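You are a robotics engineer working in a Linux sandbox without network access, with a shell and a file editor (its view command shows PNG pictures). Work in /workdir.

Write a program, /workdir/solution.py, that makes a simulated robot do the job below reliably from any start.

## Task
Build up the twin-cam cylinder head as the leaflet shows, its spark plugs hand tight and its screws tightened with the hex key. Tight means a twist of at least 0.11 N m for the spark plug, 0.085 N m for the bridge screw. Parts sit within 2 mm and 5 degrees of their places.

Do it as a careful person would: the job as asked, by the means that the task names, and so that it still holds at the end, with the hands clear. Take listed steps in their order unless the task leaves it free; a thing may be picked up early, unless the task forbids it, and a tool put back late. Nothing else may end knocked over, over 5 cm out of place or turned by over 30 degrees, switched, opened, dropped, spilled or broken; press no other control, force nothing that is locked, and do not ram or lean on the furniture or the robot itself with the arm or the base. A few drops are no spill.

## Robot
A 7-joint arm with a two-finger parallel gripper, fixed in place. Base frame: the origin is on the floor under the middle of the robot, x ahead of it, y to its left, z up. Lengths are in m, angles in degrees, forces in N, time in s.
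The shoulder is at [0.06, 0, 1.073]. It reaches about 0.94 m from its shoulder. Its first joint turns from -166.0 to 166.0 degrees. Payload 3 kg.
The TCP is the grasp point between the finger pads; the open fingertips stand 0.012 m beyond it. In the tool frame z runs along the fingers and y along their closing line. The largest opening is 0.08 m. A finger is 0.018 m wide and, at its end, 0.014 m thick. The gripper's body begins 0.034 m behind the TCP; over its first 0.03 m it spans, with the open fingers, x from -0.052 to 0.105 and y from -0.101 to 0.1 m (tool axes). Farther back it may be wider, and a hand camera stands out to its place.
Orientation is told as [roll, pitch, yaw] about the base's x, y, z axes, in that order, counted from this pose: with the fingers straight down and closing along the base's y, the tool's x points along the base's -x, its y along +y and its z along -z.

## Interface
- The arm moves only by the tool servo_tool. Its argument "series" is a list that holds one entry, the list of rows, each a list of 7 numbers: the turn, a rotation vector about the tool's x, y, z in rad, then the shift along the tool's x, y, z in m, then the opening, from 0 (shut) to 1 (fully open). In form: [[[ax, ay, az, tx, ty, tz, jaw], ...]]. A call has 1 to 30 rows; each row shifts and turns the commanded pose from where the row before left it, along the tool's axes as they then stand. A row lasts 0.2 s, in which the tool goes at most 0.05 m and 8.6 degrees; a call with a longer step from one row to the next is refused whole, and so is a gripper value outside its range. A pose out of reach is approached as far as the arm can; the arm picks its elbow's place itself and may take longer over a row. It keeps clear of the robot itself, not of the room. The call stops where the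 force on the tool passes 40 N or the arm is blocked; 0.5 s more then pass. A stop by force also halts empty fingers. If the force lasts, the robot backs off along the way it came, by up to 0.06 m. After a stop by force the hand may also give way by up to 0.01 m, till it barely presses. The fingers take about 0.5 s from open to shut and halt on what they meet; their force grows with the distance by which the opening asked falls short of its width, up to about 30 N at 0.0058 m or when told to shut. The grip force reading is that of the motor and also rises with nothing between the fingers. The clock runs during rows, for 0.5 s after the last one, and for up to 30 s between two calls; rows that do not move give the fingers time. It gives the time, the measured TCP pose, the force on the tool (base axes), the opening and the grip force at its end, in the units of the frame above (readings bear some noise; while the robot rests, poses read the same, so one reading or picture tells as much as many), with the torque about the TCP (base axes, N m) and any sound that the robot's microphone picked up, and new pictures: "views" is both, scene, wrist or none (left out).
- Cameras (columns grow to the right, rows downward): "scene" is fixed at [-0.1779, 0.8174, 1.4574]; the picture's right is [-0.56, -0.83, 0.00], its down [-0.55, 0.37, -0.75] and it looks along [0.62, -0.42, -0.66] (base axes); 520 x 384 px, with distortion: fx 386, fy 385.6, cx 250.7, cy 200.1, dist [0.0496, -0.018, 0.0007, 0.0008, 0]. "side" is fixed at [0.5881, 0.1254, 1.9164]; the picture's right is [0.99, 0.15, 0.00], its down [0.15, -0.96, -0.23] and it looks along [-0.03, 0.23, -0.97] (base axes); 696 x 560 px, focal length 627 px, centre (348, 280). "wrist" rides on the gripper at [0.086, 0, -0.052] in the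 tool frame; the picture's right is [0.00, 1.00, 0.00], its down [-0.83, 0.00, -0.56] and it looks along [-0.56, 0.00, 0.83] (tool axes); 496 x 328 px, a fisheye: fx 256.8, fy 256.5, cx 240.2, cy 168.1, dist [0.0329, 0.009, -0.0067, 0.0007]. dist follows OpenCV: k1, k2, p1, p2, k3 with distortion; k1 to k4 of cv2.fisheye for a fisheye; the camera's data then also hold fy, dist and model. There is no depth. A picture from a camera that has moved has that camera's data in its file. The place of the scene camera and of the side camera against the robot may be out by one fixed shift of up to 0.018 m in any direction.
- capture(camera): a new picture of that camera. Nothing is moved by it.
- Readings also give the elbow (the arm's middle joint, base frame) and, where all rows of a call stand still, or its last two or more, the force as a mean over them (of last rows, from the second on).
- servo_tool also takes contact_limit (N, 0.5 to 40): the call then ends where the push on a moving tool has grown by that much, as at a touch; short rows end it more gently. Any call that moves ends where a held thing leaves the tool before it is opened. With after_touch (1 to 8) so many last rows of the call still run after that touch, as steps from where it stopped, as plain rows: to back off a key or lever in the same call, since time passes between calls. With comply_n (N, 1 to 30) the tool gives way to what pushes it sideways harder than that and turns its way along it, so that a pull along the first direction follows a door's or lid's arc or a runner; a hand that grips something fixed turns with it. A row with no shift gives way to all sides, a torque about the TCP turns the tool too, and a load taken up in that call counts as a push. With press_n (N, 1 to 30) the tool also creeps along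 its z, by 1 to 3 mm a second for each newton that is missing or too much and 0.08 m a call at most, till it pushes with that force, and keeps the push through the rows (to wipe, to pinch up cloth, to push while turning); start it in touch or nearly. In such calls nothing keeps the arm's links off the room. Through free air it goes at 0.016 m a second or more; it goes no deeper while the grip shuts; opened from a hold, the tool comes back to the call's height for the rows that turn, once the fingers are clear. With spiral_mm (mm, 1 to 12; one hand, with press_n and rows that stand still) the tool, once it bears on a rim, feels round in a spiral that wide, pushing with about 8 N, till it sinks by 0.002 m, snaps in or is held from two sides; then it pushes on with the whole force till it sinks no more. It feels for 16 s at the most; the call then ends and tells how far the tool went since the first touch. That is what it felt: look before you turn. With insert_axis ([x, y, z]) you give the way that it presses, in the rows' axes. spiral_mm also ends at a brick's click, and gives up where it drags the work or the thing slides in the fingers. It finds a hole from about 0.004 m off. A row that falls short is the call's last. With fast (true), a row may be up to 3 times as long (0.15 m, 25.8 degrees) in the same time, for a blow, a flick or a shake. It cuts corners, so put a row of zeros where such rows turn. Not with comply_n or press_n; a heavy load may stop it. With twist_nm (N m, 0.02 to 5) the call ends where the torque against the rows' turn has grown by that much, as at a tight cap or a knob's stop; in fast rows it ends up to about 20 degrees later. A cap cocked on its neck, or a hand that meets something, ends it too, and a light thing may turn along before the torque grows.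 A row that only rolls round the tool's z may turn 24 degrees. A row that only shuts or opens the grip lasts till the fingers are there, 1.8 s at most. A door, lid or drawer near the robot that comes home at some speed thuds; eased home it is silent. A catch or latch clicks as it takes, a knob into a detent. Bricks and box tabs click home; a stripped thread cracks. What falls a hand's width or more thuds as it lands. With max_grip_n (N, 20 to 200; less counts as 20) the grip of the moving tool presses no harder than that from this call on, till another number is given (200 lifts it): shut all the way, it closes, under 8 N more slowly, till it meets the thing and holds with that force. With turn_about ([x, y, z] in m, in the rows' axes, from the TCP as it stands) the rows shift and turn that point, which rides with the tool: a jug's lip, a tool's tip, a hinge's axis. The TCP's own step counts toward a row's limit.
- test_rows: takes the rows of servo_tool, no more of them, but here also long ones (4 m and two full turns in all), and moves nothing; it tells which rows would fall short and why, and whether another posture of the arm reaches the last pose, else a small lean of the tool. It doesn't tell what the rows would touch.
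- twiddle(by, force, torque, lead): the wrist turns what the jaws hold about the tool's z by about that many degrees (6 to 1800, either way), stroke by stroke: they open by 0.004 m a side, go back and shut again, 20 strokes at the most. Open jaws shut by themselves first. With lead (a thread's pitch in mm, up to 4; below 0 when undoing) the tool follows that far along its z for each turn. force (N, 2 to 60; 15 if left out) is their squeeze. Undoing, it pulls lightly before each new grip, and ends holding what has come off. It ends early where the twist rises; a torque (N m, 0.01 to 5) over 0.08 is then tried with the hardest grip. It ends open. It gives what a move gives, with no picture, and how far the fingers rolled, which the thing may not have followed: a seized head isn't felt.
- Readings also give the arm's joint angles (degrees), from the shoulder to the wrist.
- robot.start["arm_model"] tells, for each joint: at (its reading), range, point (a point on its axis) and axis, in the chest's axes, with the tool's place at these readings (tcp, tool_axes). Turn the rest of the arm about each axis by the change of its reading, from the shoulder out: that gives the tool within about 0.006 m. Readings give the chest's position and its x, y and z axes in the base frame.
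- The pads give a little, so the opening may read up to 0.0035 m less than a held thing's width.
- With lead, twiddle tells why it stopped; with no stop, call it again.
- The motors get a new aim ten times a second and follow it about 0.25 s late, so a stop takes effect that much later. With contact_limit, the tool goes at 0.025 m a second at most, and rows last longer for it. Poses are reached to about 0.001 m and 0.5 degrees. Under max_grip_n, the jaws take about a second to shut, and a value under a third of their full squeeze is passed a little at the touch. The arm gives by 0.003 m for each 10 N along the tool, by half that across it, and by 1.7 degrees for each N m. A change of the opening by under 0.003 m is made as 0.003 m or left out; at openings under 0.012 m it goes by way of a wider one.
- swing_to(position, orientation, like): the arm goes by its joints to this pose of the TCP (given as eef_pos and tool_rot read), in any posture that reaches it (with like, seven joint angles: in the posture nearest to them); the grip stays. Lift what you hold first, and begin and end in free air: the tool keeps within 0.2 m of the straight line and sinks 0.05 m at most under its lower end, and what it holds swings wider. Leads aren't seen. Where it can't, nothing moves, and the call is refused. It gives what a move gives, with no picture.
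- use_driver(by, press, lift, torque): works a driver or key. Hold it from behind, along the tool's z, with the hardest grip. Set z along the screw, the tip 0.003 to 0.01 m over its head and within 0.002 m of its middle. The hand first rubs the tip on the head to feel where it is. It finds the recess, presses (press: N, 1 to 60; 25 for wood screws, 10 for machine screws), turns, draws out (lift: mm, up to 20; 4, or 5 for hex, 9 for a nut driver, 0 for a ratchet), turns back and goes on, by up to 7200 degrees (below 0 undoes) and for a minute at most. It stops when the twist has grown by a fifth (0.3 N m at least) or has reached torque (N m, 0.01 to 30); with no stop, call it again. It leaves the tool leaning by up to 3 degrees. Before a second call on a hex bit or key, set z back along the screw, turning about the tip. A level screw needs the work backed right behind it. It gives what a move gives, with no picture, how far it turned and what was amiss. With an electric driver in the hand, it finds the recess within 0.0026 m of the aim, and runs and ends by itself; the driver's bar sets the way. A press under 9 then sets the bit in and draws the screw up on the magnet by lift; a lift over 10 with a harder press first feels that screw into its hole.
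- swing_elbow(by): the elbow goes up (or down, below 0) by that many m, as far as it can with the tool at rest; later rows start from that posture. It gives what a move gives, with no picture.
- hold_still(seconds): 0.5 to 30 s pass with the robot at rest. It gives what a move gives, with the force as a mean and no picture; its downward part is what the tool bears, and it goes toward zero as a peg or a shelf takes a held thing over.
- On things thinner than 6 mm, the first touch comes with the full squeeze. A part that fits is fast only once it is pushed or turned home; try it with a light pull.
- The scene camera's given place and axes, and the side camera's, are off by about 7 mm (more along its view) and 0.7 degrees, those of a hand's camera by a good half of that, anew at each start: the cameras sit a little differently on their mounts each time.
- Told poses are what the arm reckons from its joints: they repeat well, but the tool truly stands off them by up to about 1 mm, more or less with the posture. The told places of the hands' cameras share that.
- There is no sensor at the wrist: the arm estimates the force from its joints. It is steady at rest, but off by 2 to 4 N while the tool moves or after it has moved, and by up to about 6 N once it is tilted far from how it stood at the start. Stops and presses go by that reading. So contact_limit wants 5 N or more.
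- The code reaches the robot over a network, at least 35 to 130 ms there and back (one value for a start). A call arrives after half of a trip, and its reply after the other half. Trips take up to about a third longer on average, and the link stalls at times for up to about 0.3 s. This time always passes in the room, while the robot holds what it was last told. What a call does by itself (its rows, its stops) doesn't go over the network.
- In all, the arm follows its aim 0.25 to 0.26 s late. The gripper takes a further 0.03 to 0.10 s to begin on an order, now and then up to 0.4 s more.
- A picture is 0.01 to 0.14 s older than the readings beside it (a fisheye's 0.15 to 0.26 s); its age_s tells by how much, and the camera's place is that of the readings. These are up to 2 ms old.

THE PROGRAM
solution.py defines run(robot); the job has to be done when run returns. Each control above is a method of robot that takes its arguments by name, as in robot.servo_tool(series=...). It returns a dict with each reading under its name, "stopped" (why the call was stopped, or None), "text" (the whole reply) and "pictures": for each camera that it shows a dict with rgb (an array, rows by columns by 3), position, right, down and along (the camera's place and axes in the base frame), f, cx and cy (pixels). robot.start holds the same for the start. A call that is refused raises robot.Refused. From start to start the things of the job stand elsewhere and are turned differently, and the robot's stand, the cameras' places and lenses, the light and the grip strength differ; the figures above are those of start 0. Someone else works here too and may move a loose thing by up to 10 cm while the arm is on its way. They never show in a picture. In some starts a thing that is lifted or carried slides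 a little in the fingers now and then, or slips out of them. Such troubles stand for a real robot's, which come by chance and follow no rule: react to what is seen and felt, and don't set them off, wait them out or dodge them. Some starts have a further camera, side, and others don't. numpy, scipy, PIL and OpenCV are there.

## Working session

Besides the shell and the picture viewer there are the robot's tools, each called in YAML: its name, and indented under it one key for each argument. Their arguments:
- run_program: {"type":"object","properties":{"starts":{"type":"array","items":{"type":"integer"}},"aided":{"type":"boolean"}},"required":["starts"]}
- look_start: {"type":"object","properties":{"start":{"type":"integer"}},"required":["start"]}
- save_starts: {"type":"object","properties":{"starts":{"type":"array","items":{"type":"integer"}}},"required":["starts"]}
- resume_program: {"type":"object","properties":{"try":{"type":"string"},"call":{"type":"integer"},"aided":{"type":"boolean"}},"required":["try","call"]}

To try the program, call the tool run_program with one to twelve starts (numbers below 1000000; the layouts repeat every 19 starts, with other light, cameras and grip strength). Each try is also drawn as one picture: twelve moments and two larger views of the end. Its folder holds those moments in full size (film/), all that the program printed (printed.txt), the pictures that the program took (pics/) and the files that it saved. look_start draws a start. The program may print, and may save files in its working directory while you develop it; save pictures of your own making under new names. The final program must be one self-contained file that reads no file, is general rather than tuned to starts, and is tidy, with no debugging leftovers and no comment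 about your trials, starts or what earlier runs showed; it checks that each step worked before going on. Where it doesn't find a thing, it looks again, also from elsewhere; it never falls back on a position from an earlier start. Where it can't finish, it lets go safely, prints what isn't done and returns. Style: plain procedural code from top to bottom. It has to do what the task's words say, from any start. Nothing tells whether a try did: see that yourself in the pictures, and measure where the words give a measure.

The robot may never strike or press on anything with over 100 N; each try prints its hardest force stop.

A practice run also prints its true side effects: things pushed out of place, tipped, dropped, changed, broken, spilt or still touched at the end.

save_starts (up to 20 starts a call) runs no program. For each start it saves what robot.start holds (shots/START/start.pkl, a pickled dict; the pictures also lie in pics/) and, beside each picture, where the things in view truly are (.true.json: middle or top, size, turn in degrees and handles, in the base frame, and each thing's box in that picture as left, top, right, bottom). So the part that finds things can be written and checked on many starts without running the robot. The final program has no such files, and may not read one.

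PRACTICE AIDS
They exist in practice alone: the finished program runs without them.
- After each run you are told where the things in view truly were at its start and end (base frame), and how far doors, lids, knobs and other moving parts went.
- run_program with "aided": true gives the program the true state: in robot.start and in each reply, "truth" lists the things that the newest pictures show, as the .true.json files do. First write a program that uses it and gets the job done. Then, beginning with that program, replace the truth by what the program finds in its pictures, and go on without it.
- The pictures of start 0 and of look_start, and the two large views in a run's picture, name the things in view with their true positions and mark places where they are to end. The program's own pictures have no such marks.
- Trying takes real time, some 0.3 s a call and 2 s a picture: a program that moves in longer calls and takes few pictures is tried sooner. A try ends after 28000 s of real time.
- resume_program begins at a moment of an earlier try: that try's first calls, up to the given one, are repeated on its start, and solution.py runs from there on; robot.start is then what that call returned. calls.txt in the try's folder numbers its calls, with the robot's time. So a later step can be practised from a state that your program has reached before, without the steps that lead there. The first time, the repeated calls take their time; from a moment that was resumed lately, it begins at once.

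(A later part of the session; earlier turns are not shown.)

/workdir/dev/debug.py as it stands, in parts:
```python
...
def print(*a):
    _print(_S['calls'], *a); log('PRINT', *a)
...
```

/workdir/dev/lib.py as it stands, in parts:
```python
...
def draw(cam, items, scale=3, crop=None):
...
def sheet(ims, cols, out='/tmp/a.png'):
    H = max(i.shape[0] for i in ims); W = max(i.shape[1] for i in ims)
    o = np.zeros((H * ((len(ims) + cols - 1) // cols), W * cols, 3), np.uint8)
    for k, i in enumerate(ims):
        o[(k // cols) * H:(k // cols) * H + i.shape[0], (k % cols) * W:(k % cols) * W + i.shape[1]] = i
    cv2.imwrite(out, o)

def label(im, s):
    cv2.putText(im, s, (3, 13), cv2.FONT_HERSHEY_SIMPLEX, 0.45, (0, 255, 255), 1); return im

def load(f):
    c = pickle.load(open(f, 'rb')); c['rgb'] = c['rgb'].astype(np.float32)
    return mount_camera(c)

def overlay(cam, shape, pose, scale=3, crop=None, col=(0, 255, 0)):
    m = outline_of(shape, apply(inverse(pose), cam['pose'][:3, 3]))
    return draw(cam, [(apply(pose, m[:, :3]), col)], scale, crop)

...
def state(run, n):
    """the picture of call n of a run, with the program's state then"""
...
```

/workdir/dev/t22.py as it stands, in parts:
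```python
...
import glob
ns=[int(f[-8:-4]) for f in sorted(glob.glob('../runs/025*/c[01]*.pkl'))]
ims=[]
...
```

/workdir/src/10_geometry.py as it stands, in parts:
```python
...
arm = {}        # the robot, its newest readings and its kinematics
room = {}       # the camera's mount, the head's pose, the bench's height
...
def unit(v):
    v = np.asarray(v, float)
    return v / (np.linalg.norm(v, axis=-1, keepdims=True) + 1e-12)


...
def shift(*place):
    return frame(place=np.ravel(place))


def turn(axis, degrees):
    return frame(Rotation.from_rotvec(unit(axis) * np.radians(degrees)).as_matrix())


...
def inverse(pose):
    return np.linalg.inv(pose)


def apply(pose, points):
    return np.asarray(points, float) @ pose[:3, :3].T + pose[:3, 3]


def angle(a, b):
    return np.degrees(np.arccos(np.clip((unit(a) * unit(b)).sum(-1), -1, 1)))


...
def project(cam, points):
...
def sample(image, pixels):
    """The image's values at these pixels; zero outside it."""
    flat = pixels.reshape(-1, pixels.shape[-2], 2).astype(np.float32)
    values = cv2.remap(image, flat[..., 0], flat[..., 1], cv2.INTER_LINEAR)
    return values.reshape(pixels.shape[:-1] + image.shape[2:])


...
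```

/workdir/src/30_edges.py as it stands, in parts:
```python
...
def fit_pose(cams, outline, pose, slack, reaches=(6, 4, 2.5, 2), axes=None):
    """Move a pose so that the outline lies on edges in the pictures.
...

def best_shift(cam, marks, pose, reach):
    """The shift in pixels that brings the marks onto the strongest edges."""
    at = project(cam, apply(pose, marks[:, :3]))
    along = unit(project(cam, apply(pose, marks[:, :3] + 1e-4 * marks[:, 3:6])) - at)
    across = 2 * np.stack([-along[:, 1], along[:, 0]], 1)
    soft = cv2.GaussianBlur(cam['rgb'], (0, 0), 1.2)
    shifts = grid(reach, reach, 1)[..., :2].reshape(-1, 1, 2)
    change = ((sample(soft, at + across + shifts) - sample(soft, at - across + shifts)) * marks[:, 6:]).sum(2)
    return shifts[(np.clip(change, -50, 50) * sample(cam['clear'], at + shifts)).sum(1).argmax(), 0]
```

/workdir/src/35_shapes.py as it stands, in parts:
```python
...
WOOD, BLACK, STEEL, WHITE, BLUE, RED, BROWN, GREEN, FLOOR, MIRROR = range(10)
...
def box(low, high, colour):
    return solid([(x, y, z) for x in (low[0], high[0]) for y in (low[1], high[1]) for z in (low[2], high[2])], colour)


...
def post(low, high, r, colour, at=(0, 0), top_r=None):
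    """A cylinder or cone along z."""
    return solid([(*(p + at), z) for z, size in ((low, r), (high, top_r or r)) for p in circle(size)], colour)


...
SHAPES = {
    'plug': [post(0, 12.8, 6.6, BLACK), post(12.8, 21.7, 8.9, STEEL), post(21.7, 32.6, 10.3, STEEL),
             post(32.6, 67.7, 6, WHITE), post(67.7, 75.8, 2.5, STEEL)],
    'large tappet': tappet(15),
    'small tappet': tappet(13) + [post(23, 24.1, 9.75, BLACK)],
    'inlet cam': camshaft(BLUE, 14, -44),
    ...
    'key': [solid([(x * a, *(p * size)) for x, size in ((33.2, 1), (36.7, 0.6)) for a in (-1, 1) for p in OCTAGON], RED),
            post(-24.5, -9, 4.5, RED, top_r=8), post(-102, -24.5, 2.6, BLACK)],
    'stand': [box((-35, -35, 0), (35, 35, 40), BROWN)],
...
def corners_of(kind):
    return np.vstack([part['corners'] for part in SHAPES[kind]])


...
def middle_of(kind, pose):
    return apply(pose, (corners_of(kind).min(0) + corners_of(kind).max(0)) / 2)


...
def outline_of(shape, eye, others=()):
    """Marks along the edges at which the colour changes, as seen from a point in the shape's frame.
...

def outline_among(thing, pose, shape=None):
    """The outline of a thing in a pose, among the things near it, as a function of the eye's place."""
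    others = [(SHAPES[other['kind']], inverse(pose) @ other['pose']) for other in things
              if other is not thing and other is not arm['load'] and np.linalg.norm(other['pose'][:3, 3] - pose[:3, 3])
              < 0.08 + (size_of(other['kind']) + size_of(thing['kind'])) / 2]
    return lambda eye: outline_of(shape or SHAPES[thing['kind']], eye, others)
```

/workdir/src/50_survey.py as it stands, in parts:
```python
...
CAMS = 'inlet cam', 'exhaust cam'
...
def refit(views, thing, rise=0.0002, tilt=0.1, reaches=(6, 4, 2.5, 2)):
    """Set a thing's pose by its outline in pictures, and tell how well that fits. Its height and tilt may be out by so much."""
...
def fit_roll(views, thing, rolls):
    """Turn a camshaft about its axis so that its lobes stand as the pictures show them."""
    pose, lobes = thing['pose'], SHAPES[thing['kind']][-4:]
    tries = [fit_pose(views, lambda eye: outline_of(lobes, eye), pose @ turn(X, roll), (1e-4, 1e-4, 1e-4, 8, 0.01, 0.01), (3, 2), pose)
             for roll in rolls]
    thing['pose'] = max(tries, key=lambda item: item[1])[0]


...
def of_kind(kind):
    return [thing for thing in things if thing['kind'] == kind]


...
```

View /tmp/a.png

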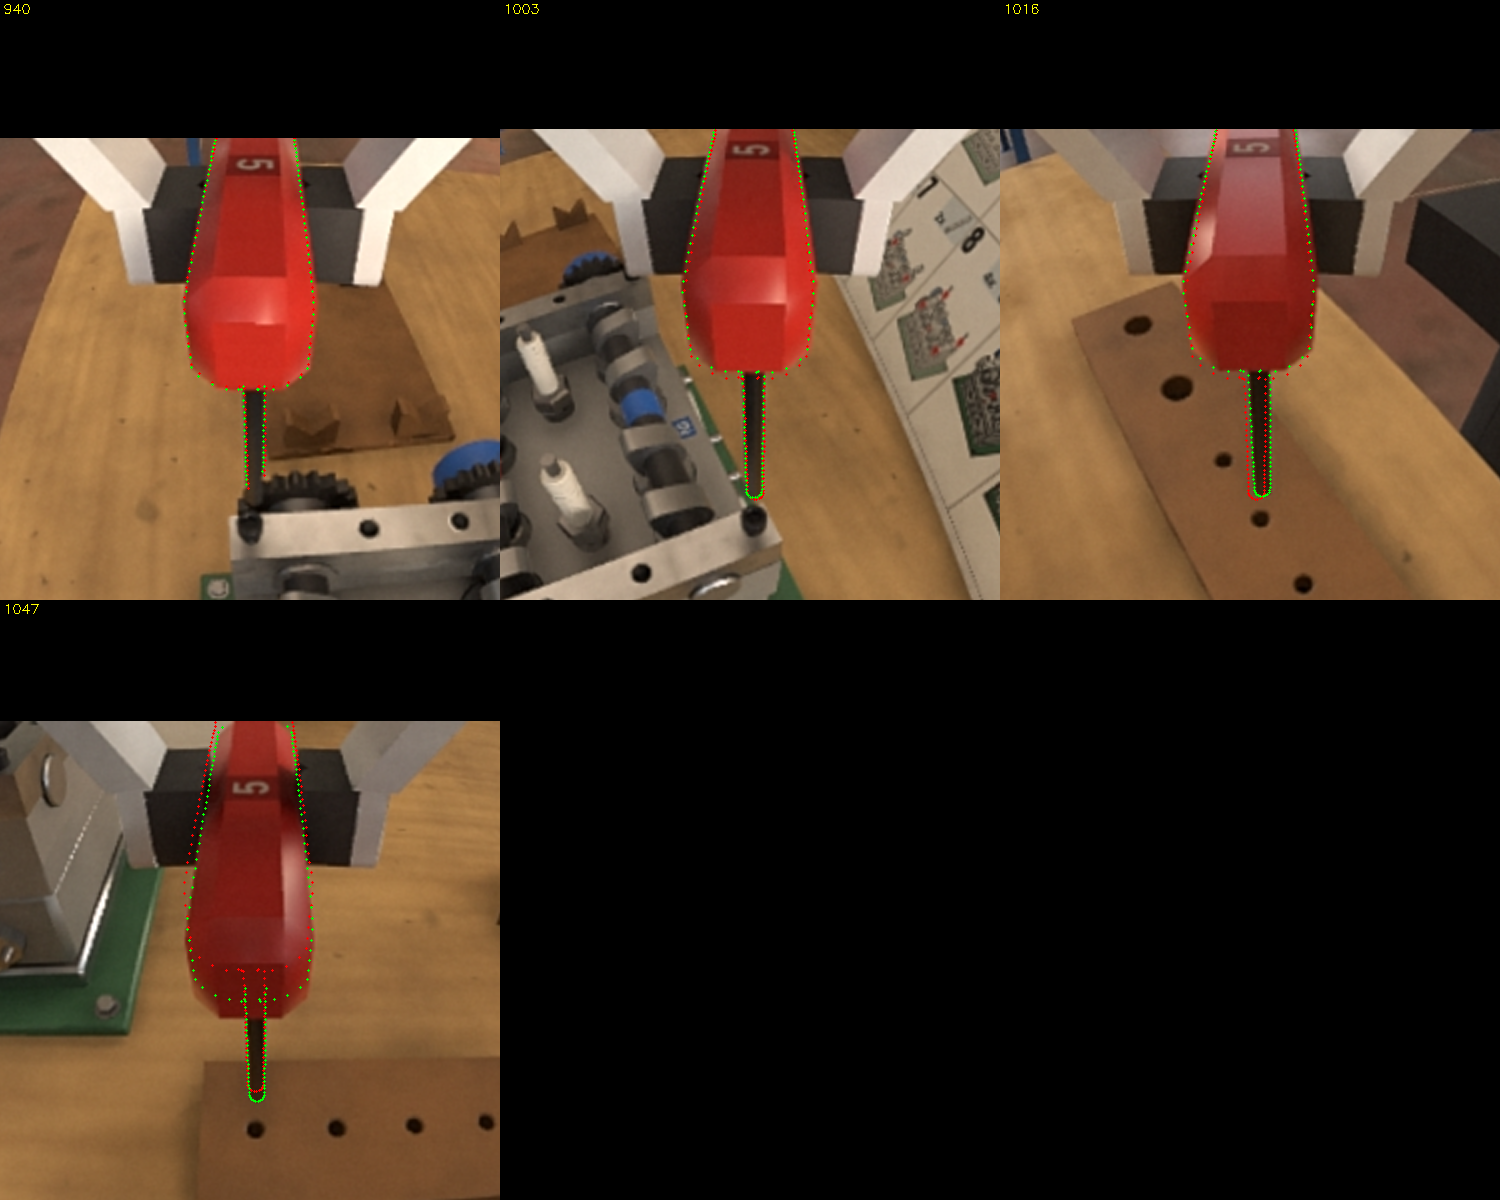

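```bash
cd /workdir/dev && export OMP_NUM_THREADS=1 OPENBLAS_NUM_THREADS=1 && cat > t23.py <<'E'
from lib import *
import glob,time
def edge_strength(cam, marks, poses):
    at, ahead = (project(cam, points @ poses[:, :3, :3].transpose(0, 2, 1) + poses[:, None, :3, 3]) for points in (marks[:, :3], marks[:, :3] + 1e-4 * marks[:, 3:6]))
    across = 1.2 * unit(ahead - at)[..., ::-1] * [-1, 1]
    soft = cv2.GaussianBlur(cam['rgb'], (0, 0), 0.8)
    change = ((sample(soft, at + across) - sample(soft, at - across)) * marks[:, 6:]).sum(2)
    return (np.clip(change / 30, 0, 1) * sample(cam['clear'], at)).sum(1)
def gauge(cam):
    thing, pose = arm['load'], cam['tool'] @ arm['held']
    outline = outline_among(thing, pose)
    slides = np.mgrid[-2:12.1:0.7, -3:3.1:1.5, -12:12.1:1].reshape(3, -1).T
    poses = np.array([shift(0, 0, -down / 1000) @ cam['tool'] @ shift(along / 1000, 0, 0) @ turn(Y, tilt) @ arm['held'] for down, along, tilt in slides])
    scores = edge_strength(cam, outline(apply(inverse(pose), cam['pose'][:3, 3])), poses)
    n = np.argmax(scores / scores.max() - np.abs(slides) @ [0.008, 0.015, 0.006])
    seen, share = fit_pose([cam], outline, poses[n], (0.0005, 0.0003, 0.0005, 0.5, 1, 0.5), (4, 2.5, 2), cam['tool'])
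    sights = [apply(each, corners_of(thing['kind'])) - cam['pose'][:3, 3] for each in (pose, seen)]
    return slides[n], seen, share, (np.radians(angle(*sights)) * np.linalg.norm(sights[0], axis=1)).mean()
ns=[int(f[-8:-4]) for f in sorted(glob.glob('../runs/025*/c[01]*.pkl'))]
for n in ns:
    a=pickle.load(open(glob.glob('../runs/025*/c%04d.pkl'%n)[0],'rb'))[1][0]
    if not a['load']: continue
    cam=state('025',n); thing=arm['load']; k=thing['kind']; h=arm['held']; o=[]; t0=time.time()
    for d,a in ((0,0),(0.007,0),(0.003,7)):
        arm['held']=inverse(cam['tool'])@shift(0,0,d)@cam['tool']@turn(Y,-a)@h
        s,Q,sh,m=gauge(cam); o.append('%s %.2f %.1f'%(s.round(1),sh,m*1000))
    print(n,k[:7],' | '.join(o))
print((time.time()-t0)/3)
E
python3 t23.py | sed 's/  */ /g'
```

```text
82 plug [ 0.8 0. -3. ] 0.54 0.5 | [ 7.8 0. -2. ] 0.52 6.9 | [ 5. -1.5 2. ] 0.53 4.5
126 plug [ 1.5 0. -2. ] 0.47 1.4 | [ 8.5 0. -2. ] 0.47 7.9 | [4.3 0. 5. ] 0.46 5.3
153 large t [ 1.5 -1.5 -2. ] 0.79 0.4 | [ 7.1 0. -2. ] 0.76 5.3 | [3.6 0. 5. ] 0.74 2.9
174 large t [12. -1.5 1. ] 0.78 6.4 | [ 9.2 -1.5 1. ] 0.65 5.1 | [11.3 0. -2. ] 0.74 6.8
196 large t [10.6 0. 0. ] 0.70 6.1 | [9.9 0. 3. ] 0.59 5.7 | [ 1.5 0. -6. ] 0.62 1.1
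222 large t [-0.6 0. 0. ] 0.63 0.3 | [6.4 0. 0. ] 0.63 4.9 | [ 3.6 -1.5 5. ] 0.64 2.4
244 small t [ 0.1 0. -7. ] 0.64 0.9 | [ 7.1 0. -2. ] 0.64 4.5 | [ 5. -1.5 1. ] 0.57 2.4
265 small t [12. -3. 0.] 0.39 9.5 | [-0.6 0. 5. ] 0.47 0.7 | [-2. 0. 1.] 0.34 1.8
289 small t [ 0.1 -1.5 -2. ] 0.72 1.0 | [ 6.4 -1.5 -1. ] 0.74 4.4 | [ 2.9 -1.5 5. ] 0.72 1.7
313 small t [-1.3 0. 1. ] 0.68 0.8 | [5.7 0. 0. ] 0.68 3.7 | [2.2 0. 6. ] 0.60 1.6
336 inlet c [0.1 0. 0. ] 0.84 0.5 | [7.1 0. 0. ] 0.81 5.3 | [3.6 0. 7. ] 0.79 6.8
728 exhaust [-0.6 0. 0. ] 0.62 0.8 | [6.4 0. 0. ] 0.65 5.1 | [2.2 0. 7. ] 0.57 6.5
746 bridge [0.1 0. 0. ] 0.68 0.2 | [7.1 0. 0. ] 0.66 5.5 | [2.9 0. 6. ] 0.61 4.6
767 bridge [1.5 0. 0. ] 0.68 1.0 | [8.5 0. 0. ] 0.69 6.3 | [5. 0. 7.] 0.68 5.2
791 screw [ 0.1 -1.5 0. ] 0.86 0.5 | [5.7 0. 3. ] 0.82 6.3 | [ 3.6 0. -2. ] 0.75 3.4
840 screw [0.1 0. 0. ] 0.92 0.7 | [7.1 0. 1. ] 0.92 7.6 | [5. 0. 0.] 0.82 4.9
878 screw [ 0.8 0. -1. ] 0.95 0.5 | [ 7.8 0. -1. ] 0.95 7.3 | [4.3 0. 2. ] 0.92 4.6
920 screw [-0.6 0. 0. ] 0.89 0.1 | [6.4 0. 0. ] 0.89 6.9 | [3.6 0. 0. ] 0.89 3.9
940 key [0.8 0. 0. ] 0.81 0.5 | [ 6.4 0. -2. ] 0.85 4.1 | [0.8 0. 0. ] 0.79 1.3
950 key [ 0.1 0. -3. ] 0.99 1.7 | [ 6.4 0. -3. ] 1.00 4.2 | [3.6 0. 4. ] 0.90 4.1
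975 key [0.1 0. 0. ] 0.82 0.3 | [ 5.7 0. -2. ] 0.87 3.7 | [0.1 0. 0. ] 0.76 0.9
983 key [-0.6 0. 0. ] 0.84 0.5 | [6.4 0. 0. ] 0.83 4.8 | [0.1 0. 1. ] 0.78 1.6
993 key [-1.3 0. 0. ] 0.81 0.9 | [11.3 0. 8. ] 0.62 10.7 | [0.8 0. 2. ] 0.78 2.1
1003 key [-1.3 0. 0. ] 0.91 1.1 | [5.7 0. 0. ] 0.91 4.3 | [0.1 0. 2. ] 0.83 2.0
1016 key [-2. -1.5 -6. ] 0.82 4.3 | [ 2.2 0. -7. ] 0.86 2.6 | [-1.3 0. -1. ] 0.70 1.0
1027 key [8.5 3. 0. ] 0.61 8.2 | [9.2 3. 3. ] 0.55 9.3 | [9.9 3. 1. ] 0.63 10.1
1037 key [ 7.1 3. -4. ] 0.73 5.7 | [12. 3. -3.] 0.85 10.1 | [9.9 3. 3. ] 0.77 10.9
1047 key [ 6.4 3. -2. ] 0.80 5.9 | [12. 3. -1.] 0.87 10.6 | [9.9 3. 5. ] 0.71 11.4
0.16829983393351236
```

```bash
cd /workdir/dev && export OMP_NUM_THREADS=1 OPENBLAS_NUM_THREADS=1 && cat > t24.py <<'E'
from lib import *
ims=[]
for n in (983,1016,1027,1037):
    cam=state('025',n); pose=cam['tool']@arm['held']
    sq=[(x,y,0.0097) for x in np.arange(-0.012,0.0121,0.002) for y in (-0.004,0,0.004)]
    im=draw(cam,[(apply(pose,sq),(0,255,0))],3)
    ims.append(label(im[:800,450:1050].copy(),str(n)))
sheet(ims,4)
E
python3 t24.py
```

```text
(no output)
```

View /tmp/a.png

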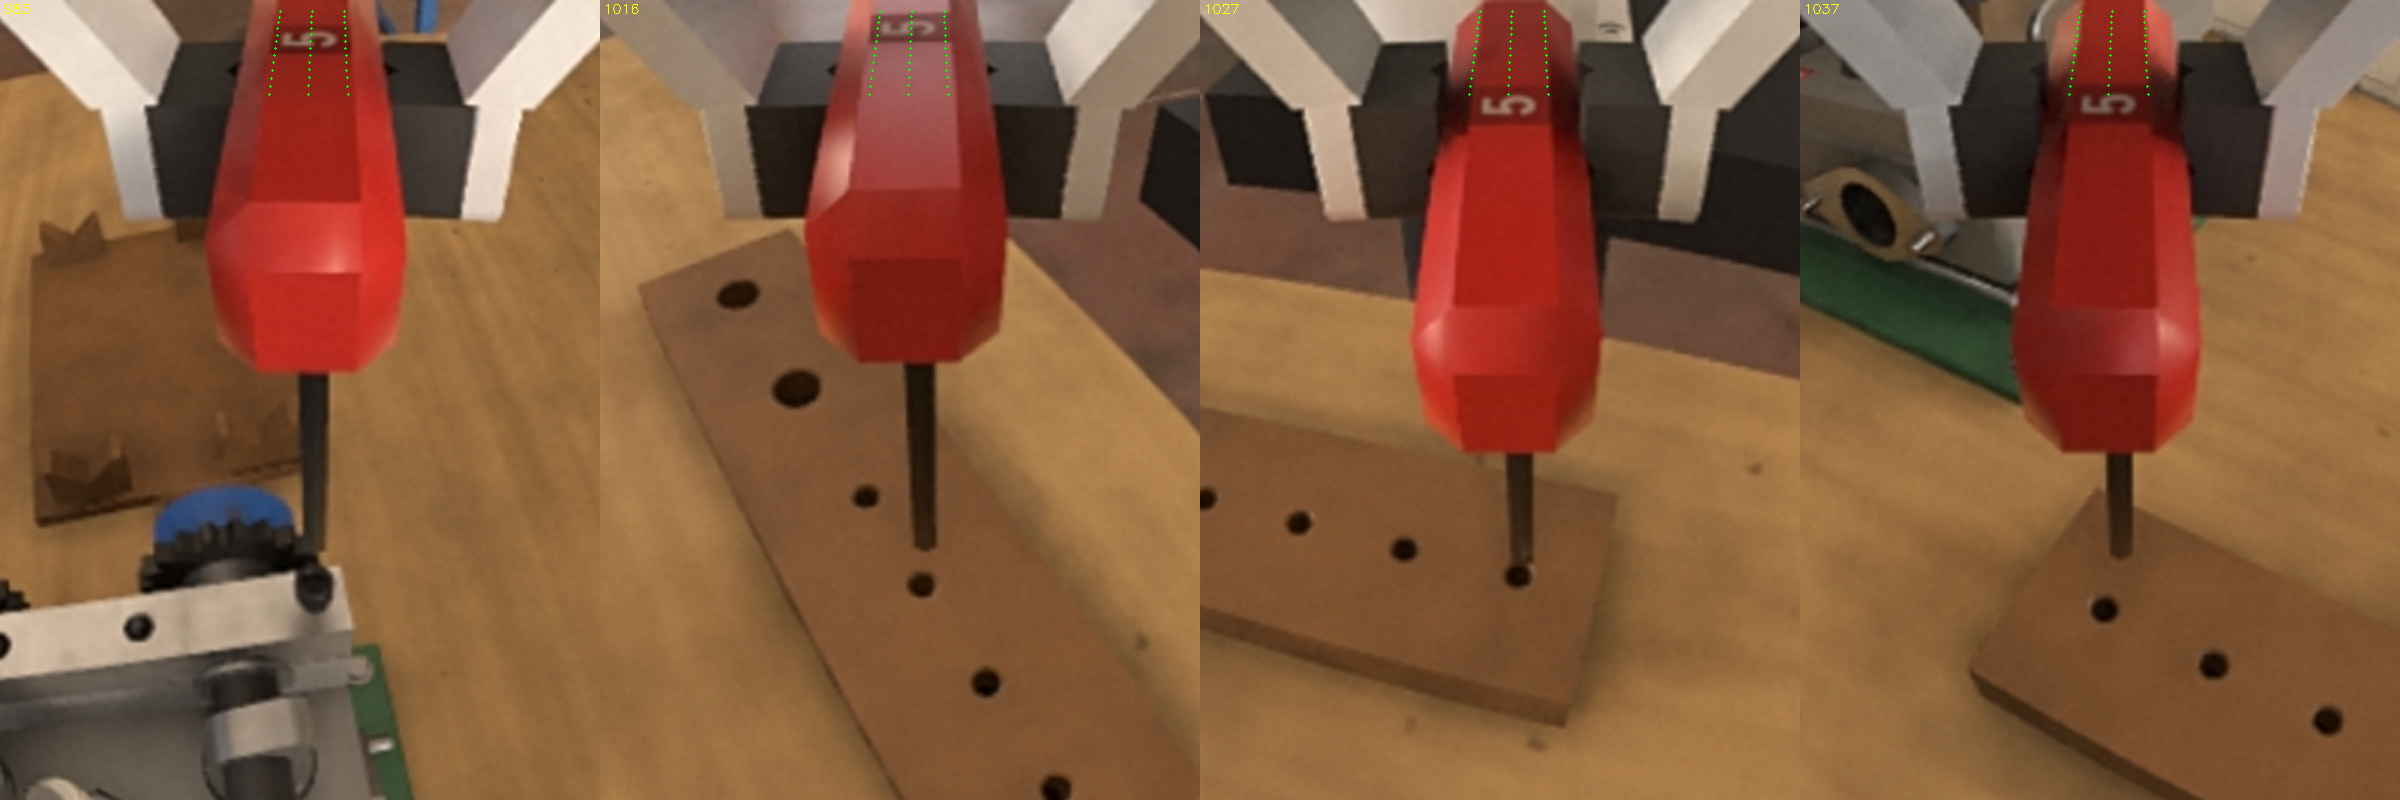

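```bash
cd /workdir/dev && export OMP_NUM_THREADS=1 OPENBLAS_NUM_THREADS=1 && python3 - <<'E'
s=open('../src/35_shapes.py').read()
s=s.replace("post(-24.5, -9, 4.5, RED, top_r=8), post(-102, -24.5, 2.6, BLACK)],","post(-24.5, -9, 4.5, RED, top_r=8), post(-102, -24.5, 2.6, BLACK), box((-5, -4, 9), (5, 4, 9.8), BLACK)],")
open('../src/35_shapes.py','w').write(s)
E
cat > t23.py <<'E'
from lib import *
import glob,time
def edge_strength(cam, marks, poses):
    at, ahead = (project(cam, points @ poses[:, :3, :3].transpose(0, 2, 1) + poses[:, None, :3, 3]) for points in (marks[:, :3], marks[:, :3] + 1e-4 * marks[:, 3:6]))
    across = 1.5 * unit(ahead - at)[..., ::-1] * [-1, 1]
    soft = cv2.GaussianBlur(cam['rgb'], (0, 0), 1)
    change = ((sample(soft, at + across) - sample(soft, at - across)) * marks[:, 6:]).sum(2)
    return (np.clip(change / 20, 0, 1) * sample(cam['clear'], at))
def gauge(cam):
    thing, pose = arm['load'], cam['tool'] @ arm['held']
    outline = outline_among(thing, pose)
    slides = np.mgrid[-3:10.1:0.8, -9:9.1:1.5, -10:10.1:1].reshape(3, -1).T
    poses = np.array([shift(0, 0, -down / 1000) @ cam['tool'] @ shift(along / 1000, 0, 0) @ turn(Y, tilt) @ arm['held'] for down, along, tilt in slides])
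    marks = outline(apply(inverse(pose), cam['pose'][:3, 3]))
    cross = abs(marks[:, 3:6] @ arm['held'][1, :3]) > 0.7
    st = edge_strength(cam, marks, poses)
    scores = st[:, cross].mean(1) + st[:, ~cross].mean(1)
    n = np.argmax(scores / scores.max() - np.abs(slides) @ [0.006, 0.01, 0.008])
    seen, share = fit_pose([cam], outline, poses[n], (0.001, 0.0003, 0.001, 0.5, 1, 0.5), (4, 2.5, 2), cam['tool'])
    sights = [apply(each, corners_of(thing['kind'])) - cam['pose'][:3, 3] for each in (pose, seen)]
    return slides[n], seen, share, (np.radians(angle(*sights)) * np.linalg.norm(sights[0], axis=1)).mean()
ns=[int(f[-8:-4]) for f in sorted(glob.glob('../runs/025*/c[01]*.pkl'))]; ims=[]
for n in ns:
    a=pickle.load(open(glob.glob('../runs/025*/c%04d.pkl'%n)[0],'rb'))[1][0]
    if not a['load'] or 'tappet' in a['load']['kind']: continue
    cam=state('025',n); thing=arm['load']; k=thing['kind']; h=arm['held']; o=[]; t0=time.time()
    for d,a in ((0,0),(0.007,0),(0.003,7)):
        arm['held']=inverse(cam['tool'])@shift(0,0,d)@cam['tool']@turn(Y,-a)@h
        s,Q,sh,m=gauge(cam); G=inverse(cam['tool'])@Q
        o.append('%s %.2f %.1f'%(s.round(1),sh,m*1000) if k!='key' else '%.2f %s %s'%(sh,(G[[0,2],3]*1000).round(1),(apply(G,-0.102*Z)*1000).round(1)))
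        if n in (1016,1027,1037,940) and d==0: ims.append(overlay(cam,SHAPES['key'],Q,2)[:500,300:700])
    print(n,k[:7],' | '.join(o))
print((time.time()-t0)/3); sheet(ims,4)
E
python3 t23.py | sed 's/  */ /g'
```

```text
82 plug [ 1. 0. -2.] 0.51 0.5 | [ 8.2 0. -3. ] 0.52 6.8 | [4.2 0. 3. ] 0.56 4.3
126 plug [ 1.8 0. -1. ] 0.50 1.6 | [8.2 0. 0. ] 0.46 8.3 | [3.4 1.5 3. ] 0.48 4.8
336 inlet c [0.2 0. 0. ] 0.84 0.6 | [7.4 0. 0. ] 0.81 5.3 | [3.4 0. 7. ] 0.79 6.8
728 exhaust [-0.6 0. 0. ] 0.62 0.9 | [6.6 0. 0. ] 0.64 5.1 | [1.8 0. 7. ] 0.56 6.4
746 bridge [0.2 0. 0. ] 0.68 0.2 | [7.4 0. 0. ] 0.65 5.5 | [4.2 0. 7. ] 0.61 4.6
767 bridge [1.8 0. 0. ] 0.68 0.9 | [8.2 0. 0. ] 0.68 6.3 | [5. 0. 7.] 0.70 5.1
791 screw [-0.6 0. 0. ] 0.82 0.5 | [ 8.2 -4.5 2. ] 0.74 6.2 | [3.4 0. 1. ] 0.80 3.6
840 screw [1. 0. 0.] 0.89 0.8 | [8.2 0. 0. ] 0.89 7.6 | [4.2 0. 0. ] 0.82 4.5
878 screw [1. 0. 0.] 0.97 0.5 | [8.2 0. 0. ] 0.97 7.3 | [5. 0. 0.] 0.92 4.6
920 screw [1. 0. 0.] 0.89 0.1 | [6.6 0. 0. ] 0.89 6.9 | [3.4 0. 0. ] 0.89 4.0
940 key 0.72 [ 1.5 -0.6] [ 0.9 0.6 101.4] | 0.70 [ 1.5 -0.4] [ 1.1 0.6 101.6] | 0.74 [-0.1 -0.8] [ -9.2 0.8 100.8]
950 key 0.89 [ 1. -0.3] [ -3.9 1.3 101.6] | 0.89 [ 1.3 -0.7] [ -3.7 1.3 101.1] | 0.88 [ 1. -0.2] [ -4. 1.3 101.6]
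975 key 0.70 [0.1 0.4] [ -0.7 -0.3 102.4] | 0.78 [ 0.4 -0.5] [ -3.5 -0.3 101.4] | 0.63 [ 1.9 -0.5] [ 4.9 -0.5 101.4]
983 key 0.74 [ 0.9 -0.6] [ -0. 0.1 101.4] | 0.74 [ 0.9 -0.6] [ -0. 0.1 101.4] | 0.72 [ 0.4 -0.8] [ -3.4 0.2 101.2]
993 key 0.70 [ 0.5 -0.5] [ 0.6 0.2 101.5] | 0.68 [ 3.6 -1.7] [ 10.5 -0.4 100.1] | 0.70 [ 1. -0.7] [ 0.6 0.2 101.3]
1003 key 0.70 [ 3.1 -1.9] [10.9 0.2 99.8] | 0.89 [ 1. -1.5] [ 1. 0.4 100.5] | 0.87 [ 1.1 -1.7] [ 1. 0.4 100.3]
1016 key 0.92 [ 1.1 -2. ] [ 0.7 -1.9 100. ] | 0.91 [ 1.1 -1.9] [ 0.7 -1.9 100.1] | 0.88 [ 0.9 -1.7] [ 0.5 -1.9 100.3]
1027 key 0.65 [5.5 5.9] [ 5.4 -1.2 107.9] | 0.60 [6.1 5.3] [ 5.7 -1.2 107.3] | 0.67 [5.5 5.9] [ 5.2 -1.2 107.9]
1037 key 0.78 [4.6 5.6] [ -1.4 -1.2 107.5] | 0.78 [5.1 5.1] [ -1.2 -1.2 106.9] | 0.77 [4.6 5.5] [ -1.4 -1.2 107.4]
1047 key 0.79 [4.7 5.3] [ 1.6 -0.5 107.2] | 0.81 [5. 4.9] [ 1.8 -0.5 106.9] | 0.79 [4.6 5.4] [ 1.6 -0.5 107.3]
0.3206617832183838
```

```bash
cd /workdir && python3 - <<'E'
import re
def sub(f,a,b,n=1):
    s=open('src/'+f).read(); assert s.count(a)>=1,(f,a); open('src/'+f,'w').write(s.replace(a,b) if n==0 else s.replace(a,b,n))
# edges
sub('30_edges.py','''def best_shift(''','''def edge_strength(cam, marks, poses):
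    """For each pose and mark, how plainly the picture shows that edge there, from 0 to 1."""
    at, ahead = (project(cam, points @ poses[:, :3, :3].transpose(0, 2, 1) + poses[:, None, :3, 3])
                 for points in (marks[:, :3], marks[:, :3] + 1e-4 * marks[:, 3:6]))
    across = 1.5 * unit(ahead - at)[..., ::-1] * [-1, 1]
    soft = cv2.GaussianBlur(cam['rgb'], (0, 0), 1)
    change = ((sample(soft, at + across) - sample(soft, at - across)) * marks[:, 6:]).sum(2)
    return np.clip(change / 20, 0, 1) * sample(cam['clear'], at)


def best_shift(''')
sub('35_shapes.py','''def outline_among(thing, pose, shape=None):''','''def outline_among(thing, pose):''')
sub('35_shapes.py','''outline_of(shape or SHAPES[thing['kind']], eye, others)''','''outline_of(SHAPES[thing['kind']], eye, others)''')
sub('50_survey.py','''    pose, lobes = thing['pose'], SHAPES[thing['kind']][-4:]
    tries = [fit_pose(views, lambda eye: outline_of(lobes, eye), pose @ turn(X, roll), (1e-4, 1e-4, 1e-4, 8, 0.01, 0.01), (3, 2), pose)
             for roll in rolls]
    thing['pose'] = max(tries, key=lambda item: item[1])[0]
''','''    tries = []
    for roll in rolls:
        pose = thing['pose'] @ turn(X, roll)
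        outline = outline_among(thing, pose)

        def lobes(eye):
            marks = outline(eye)
            return marks[(abs(marks[:, 0]) < 0.07) & (np.hypot(marks[:, 1], marks[:, 2]) > 0.0125)]

        tries.append(fit_pose(views, lobes, pose, (1e-4, 1e-4, 1e-4, 8, 0.01, 0.01), (3, 2), pose))
    thing['pose'] = max(tries, key=lambda item: item[1])[0]
''')
E
cd dev; export OMP_NUM_THREADS=1 OPENBLAS_NUM_THREADS=1; cat > t22.py <<'E'
from lib import *
import glob,time
ns=[int(f[-8:-4]) for f in sorted(glob.glob('../runs/025*/c[01]*.pkl'))]
o=[]
for n in ns:
    if not(329<=n<=440 or 660<n<800): continue
    cam=state('025',n); H=room['head']
    for k,nm in zip(CAMS,('inlet camshaft','exhaust camshaft')):
        for t in of_kind(k):
            T=[x for x in cam['truth'] if x['name']==nm]
            d=np.linalg.norm(t['pose'][:3,3]-cam['pose'][:3,3])
            if t is arm['load'] or not T or d>0.19 or angle(t['pose'][:3,3]-cam['pose'][:3,3],cam['pose'][:3,2])>35: continue
            if np.linalg.norm(middle_of(k,t['pose'])-T[0]['centre'])>0.005: continue
            refit([cam],t,0.0002,0.1); P0=t['pose']; r=[]; t0=time.time()
            for off in (0,4):
                t['pose']=P0@turn(X,off); fit_roll([cam],t,range(-24,25,8)); r.append('%.1f'%angle(t['pose'][:3,2],Z))
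            o.append('%d %s T%s %s'%(n,k[:2],T[0]['tilt'],' '.join(r)))
print(' | '.join(o),(time.time()-t0)/2)
E
python3 t22.py
```

```text
329 in T0 0.3 0.2 | 342 in T1 0.5 0.8 | 344 ex T0 0.8 1.0 | 362 ex T37 37.7 37.8 | 381 ex T45 45.6 45.6 | 400 ex T45 45.3 45.5 | 419 ex T45 45.5 45.5 | 438 ex T45 45.5 45.3 | 667 ex T45 47.3 46.3 | 685 ex T45 46.7 47.1 | 703 ex T45 46.9 46.0 | 721 ex T27 26.5 26.8 | 728 in T1 2.3 3.2 | 737 in T1 2.0 2.8 | 737 ex T20 18.1 17.8 | 746 ex T20 20.9 20.1 | 767 ex T20 15.0 15.1 0.47076499462127686
```

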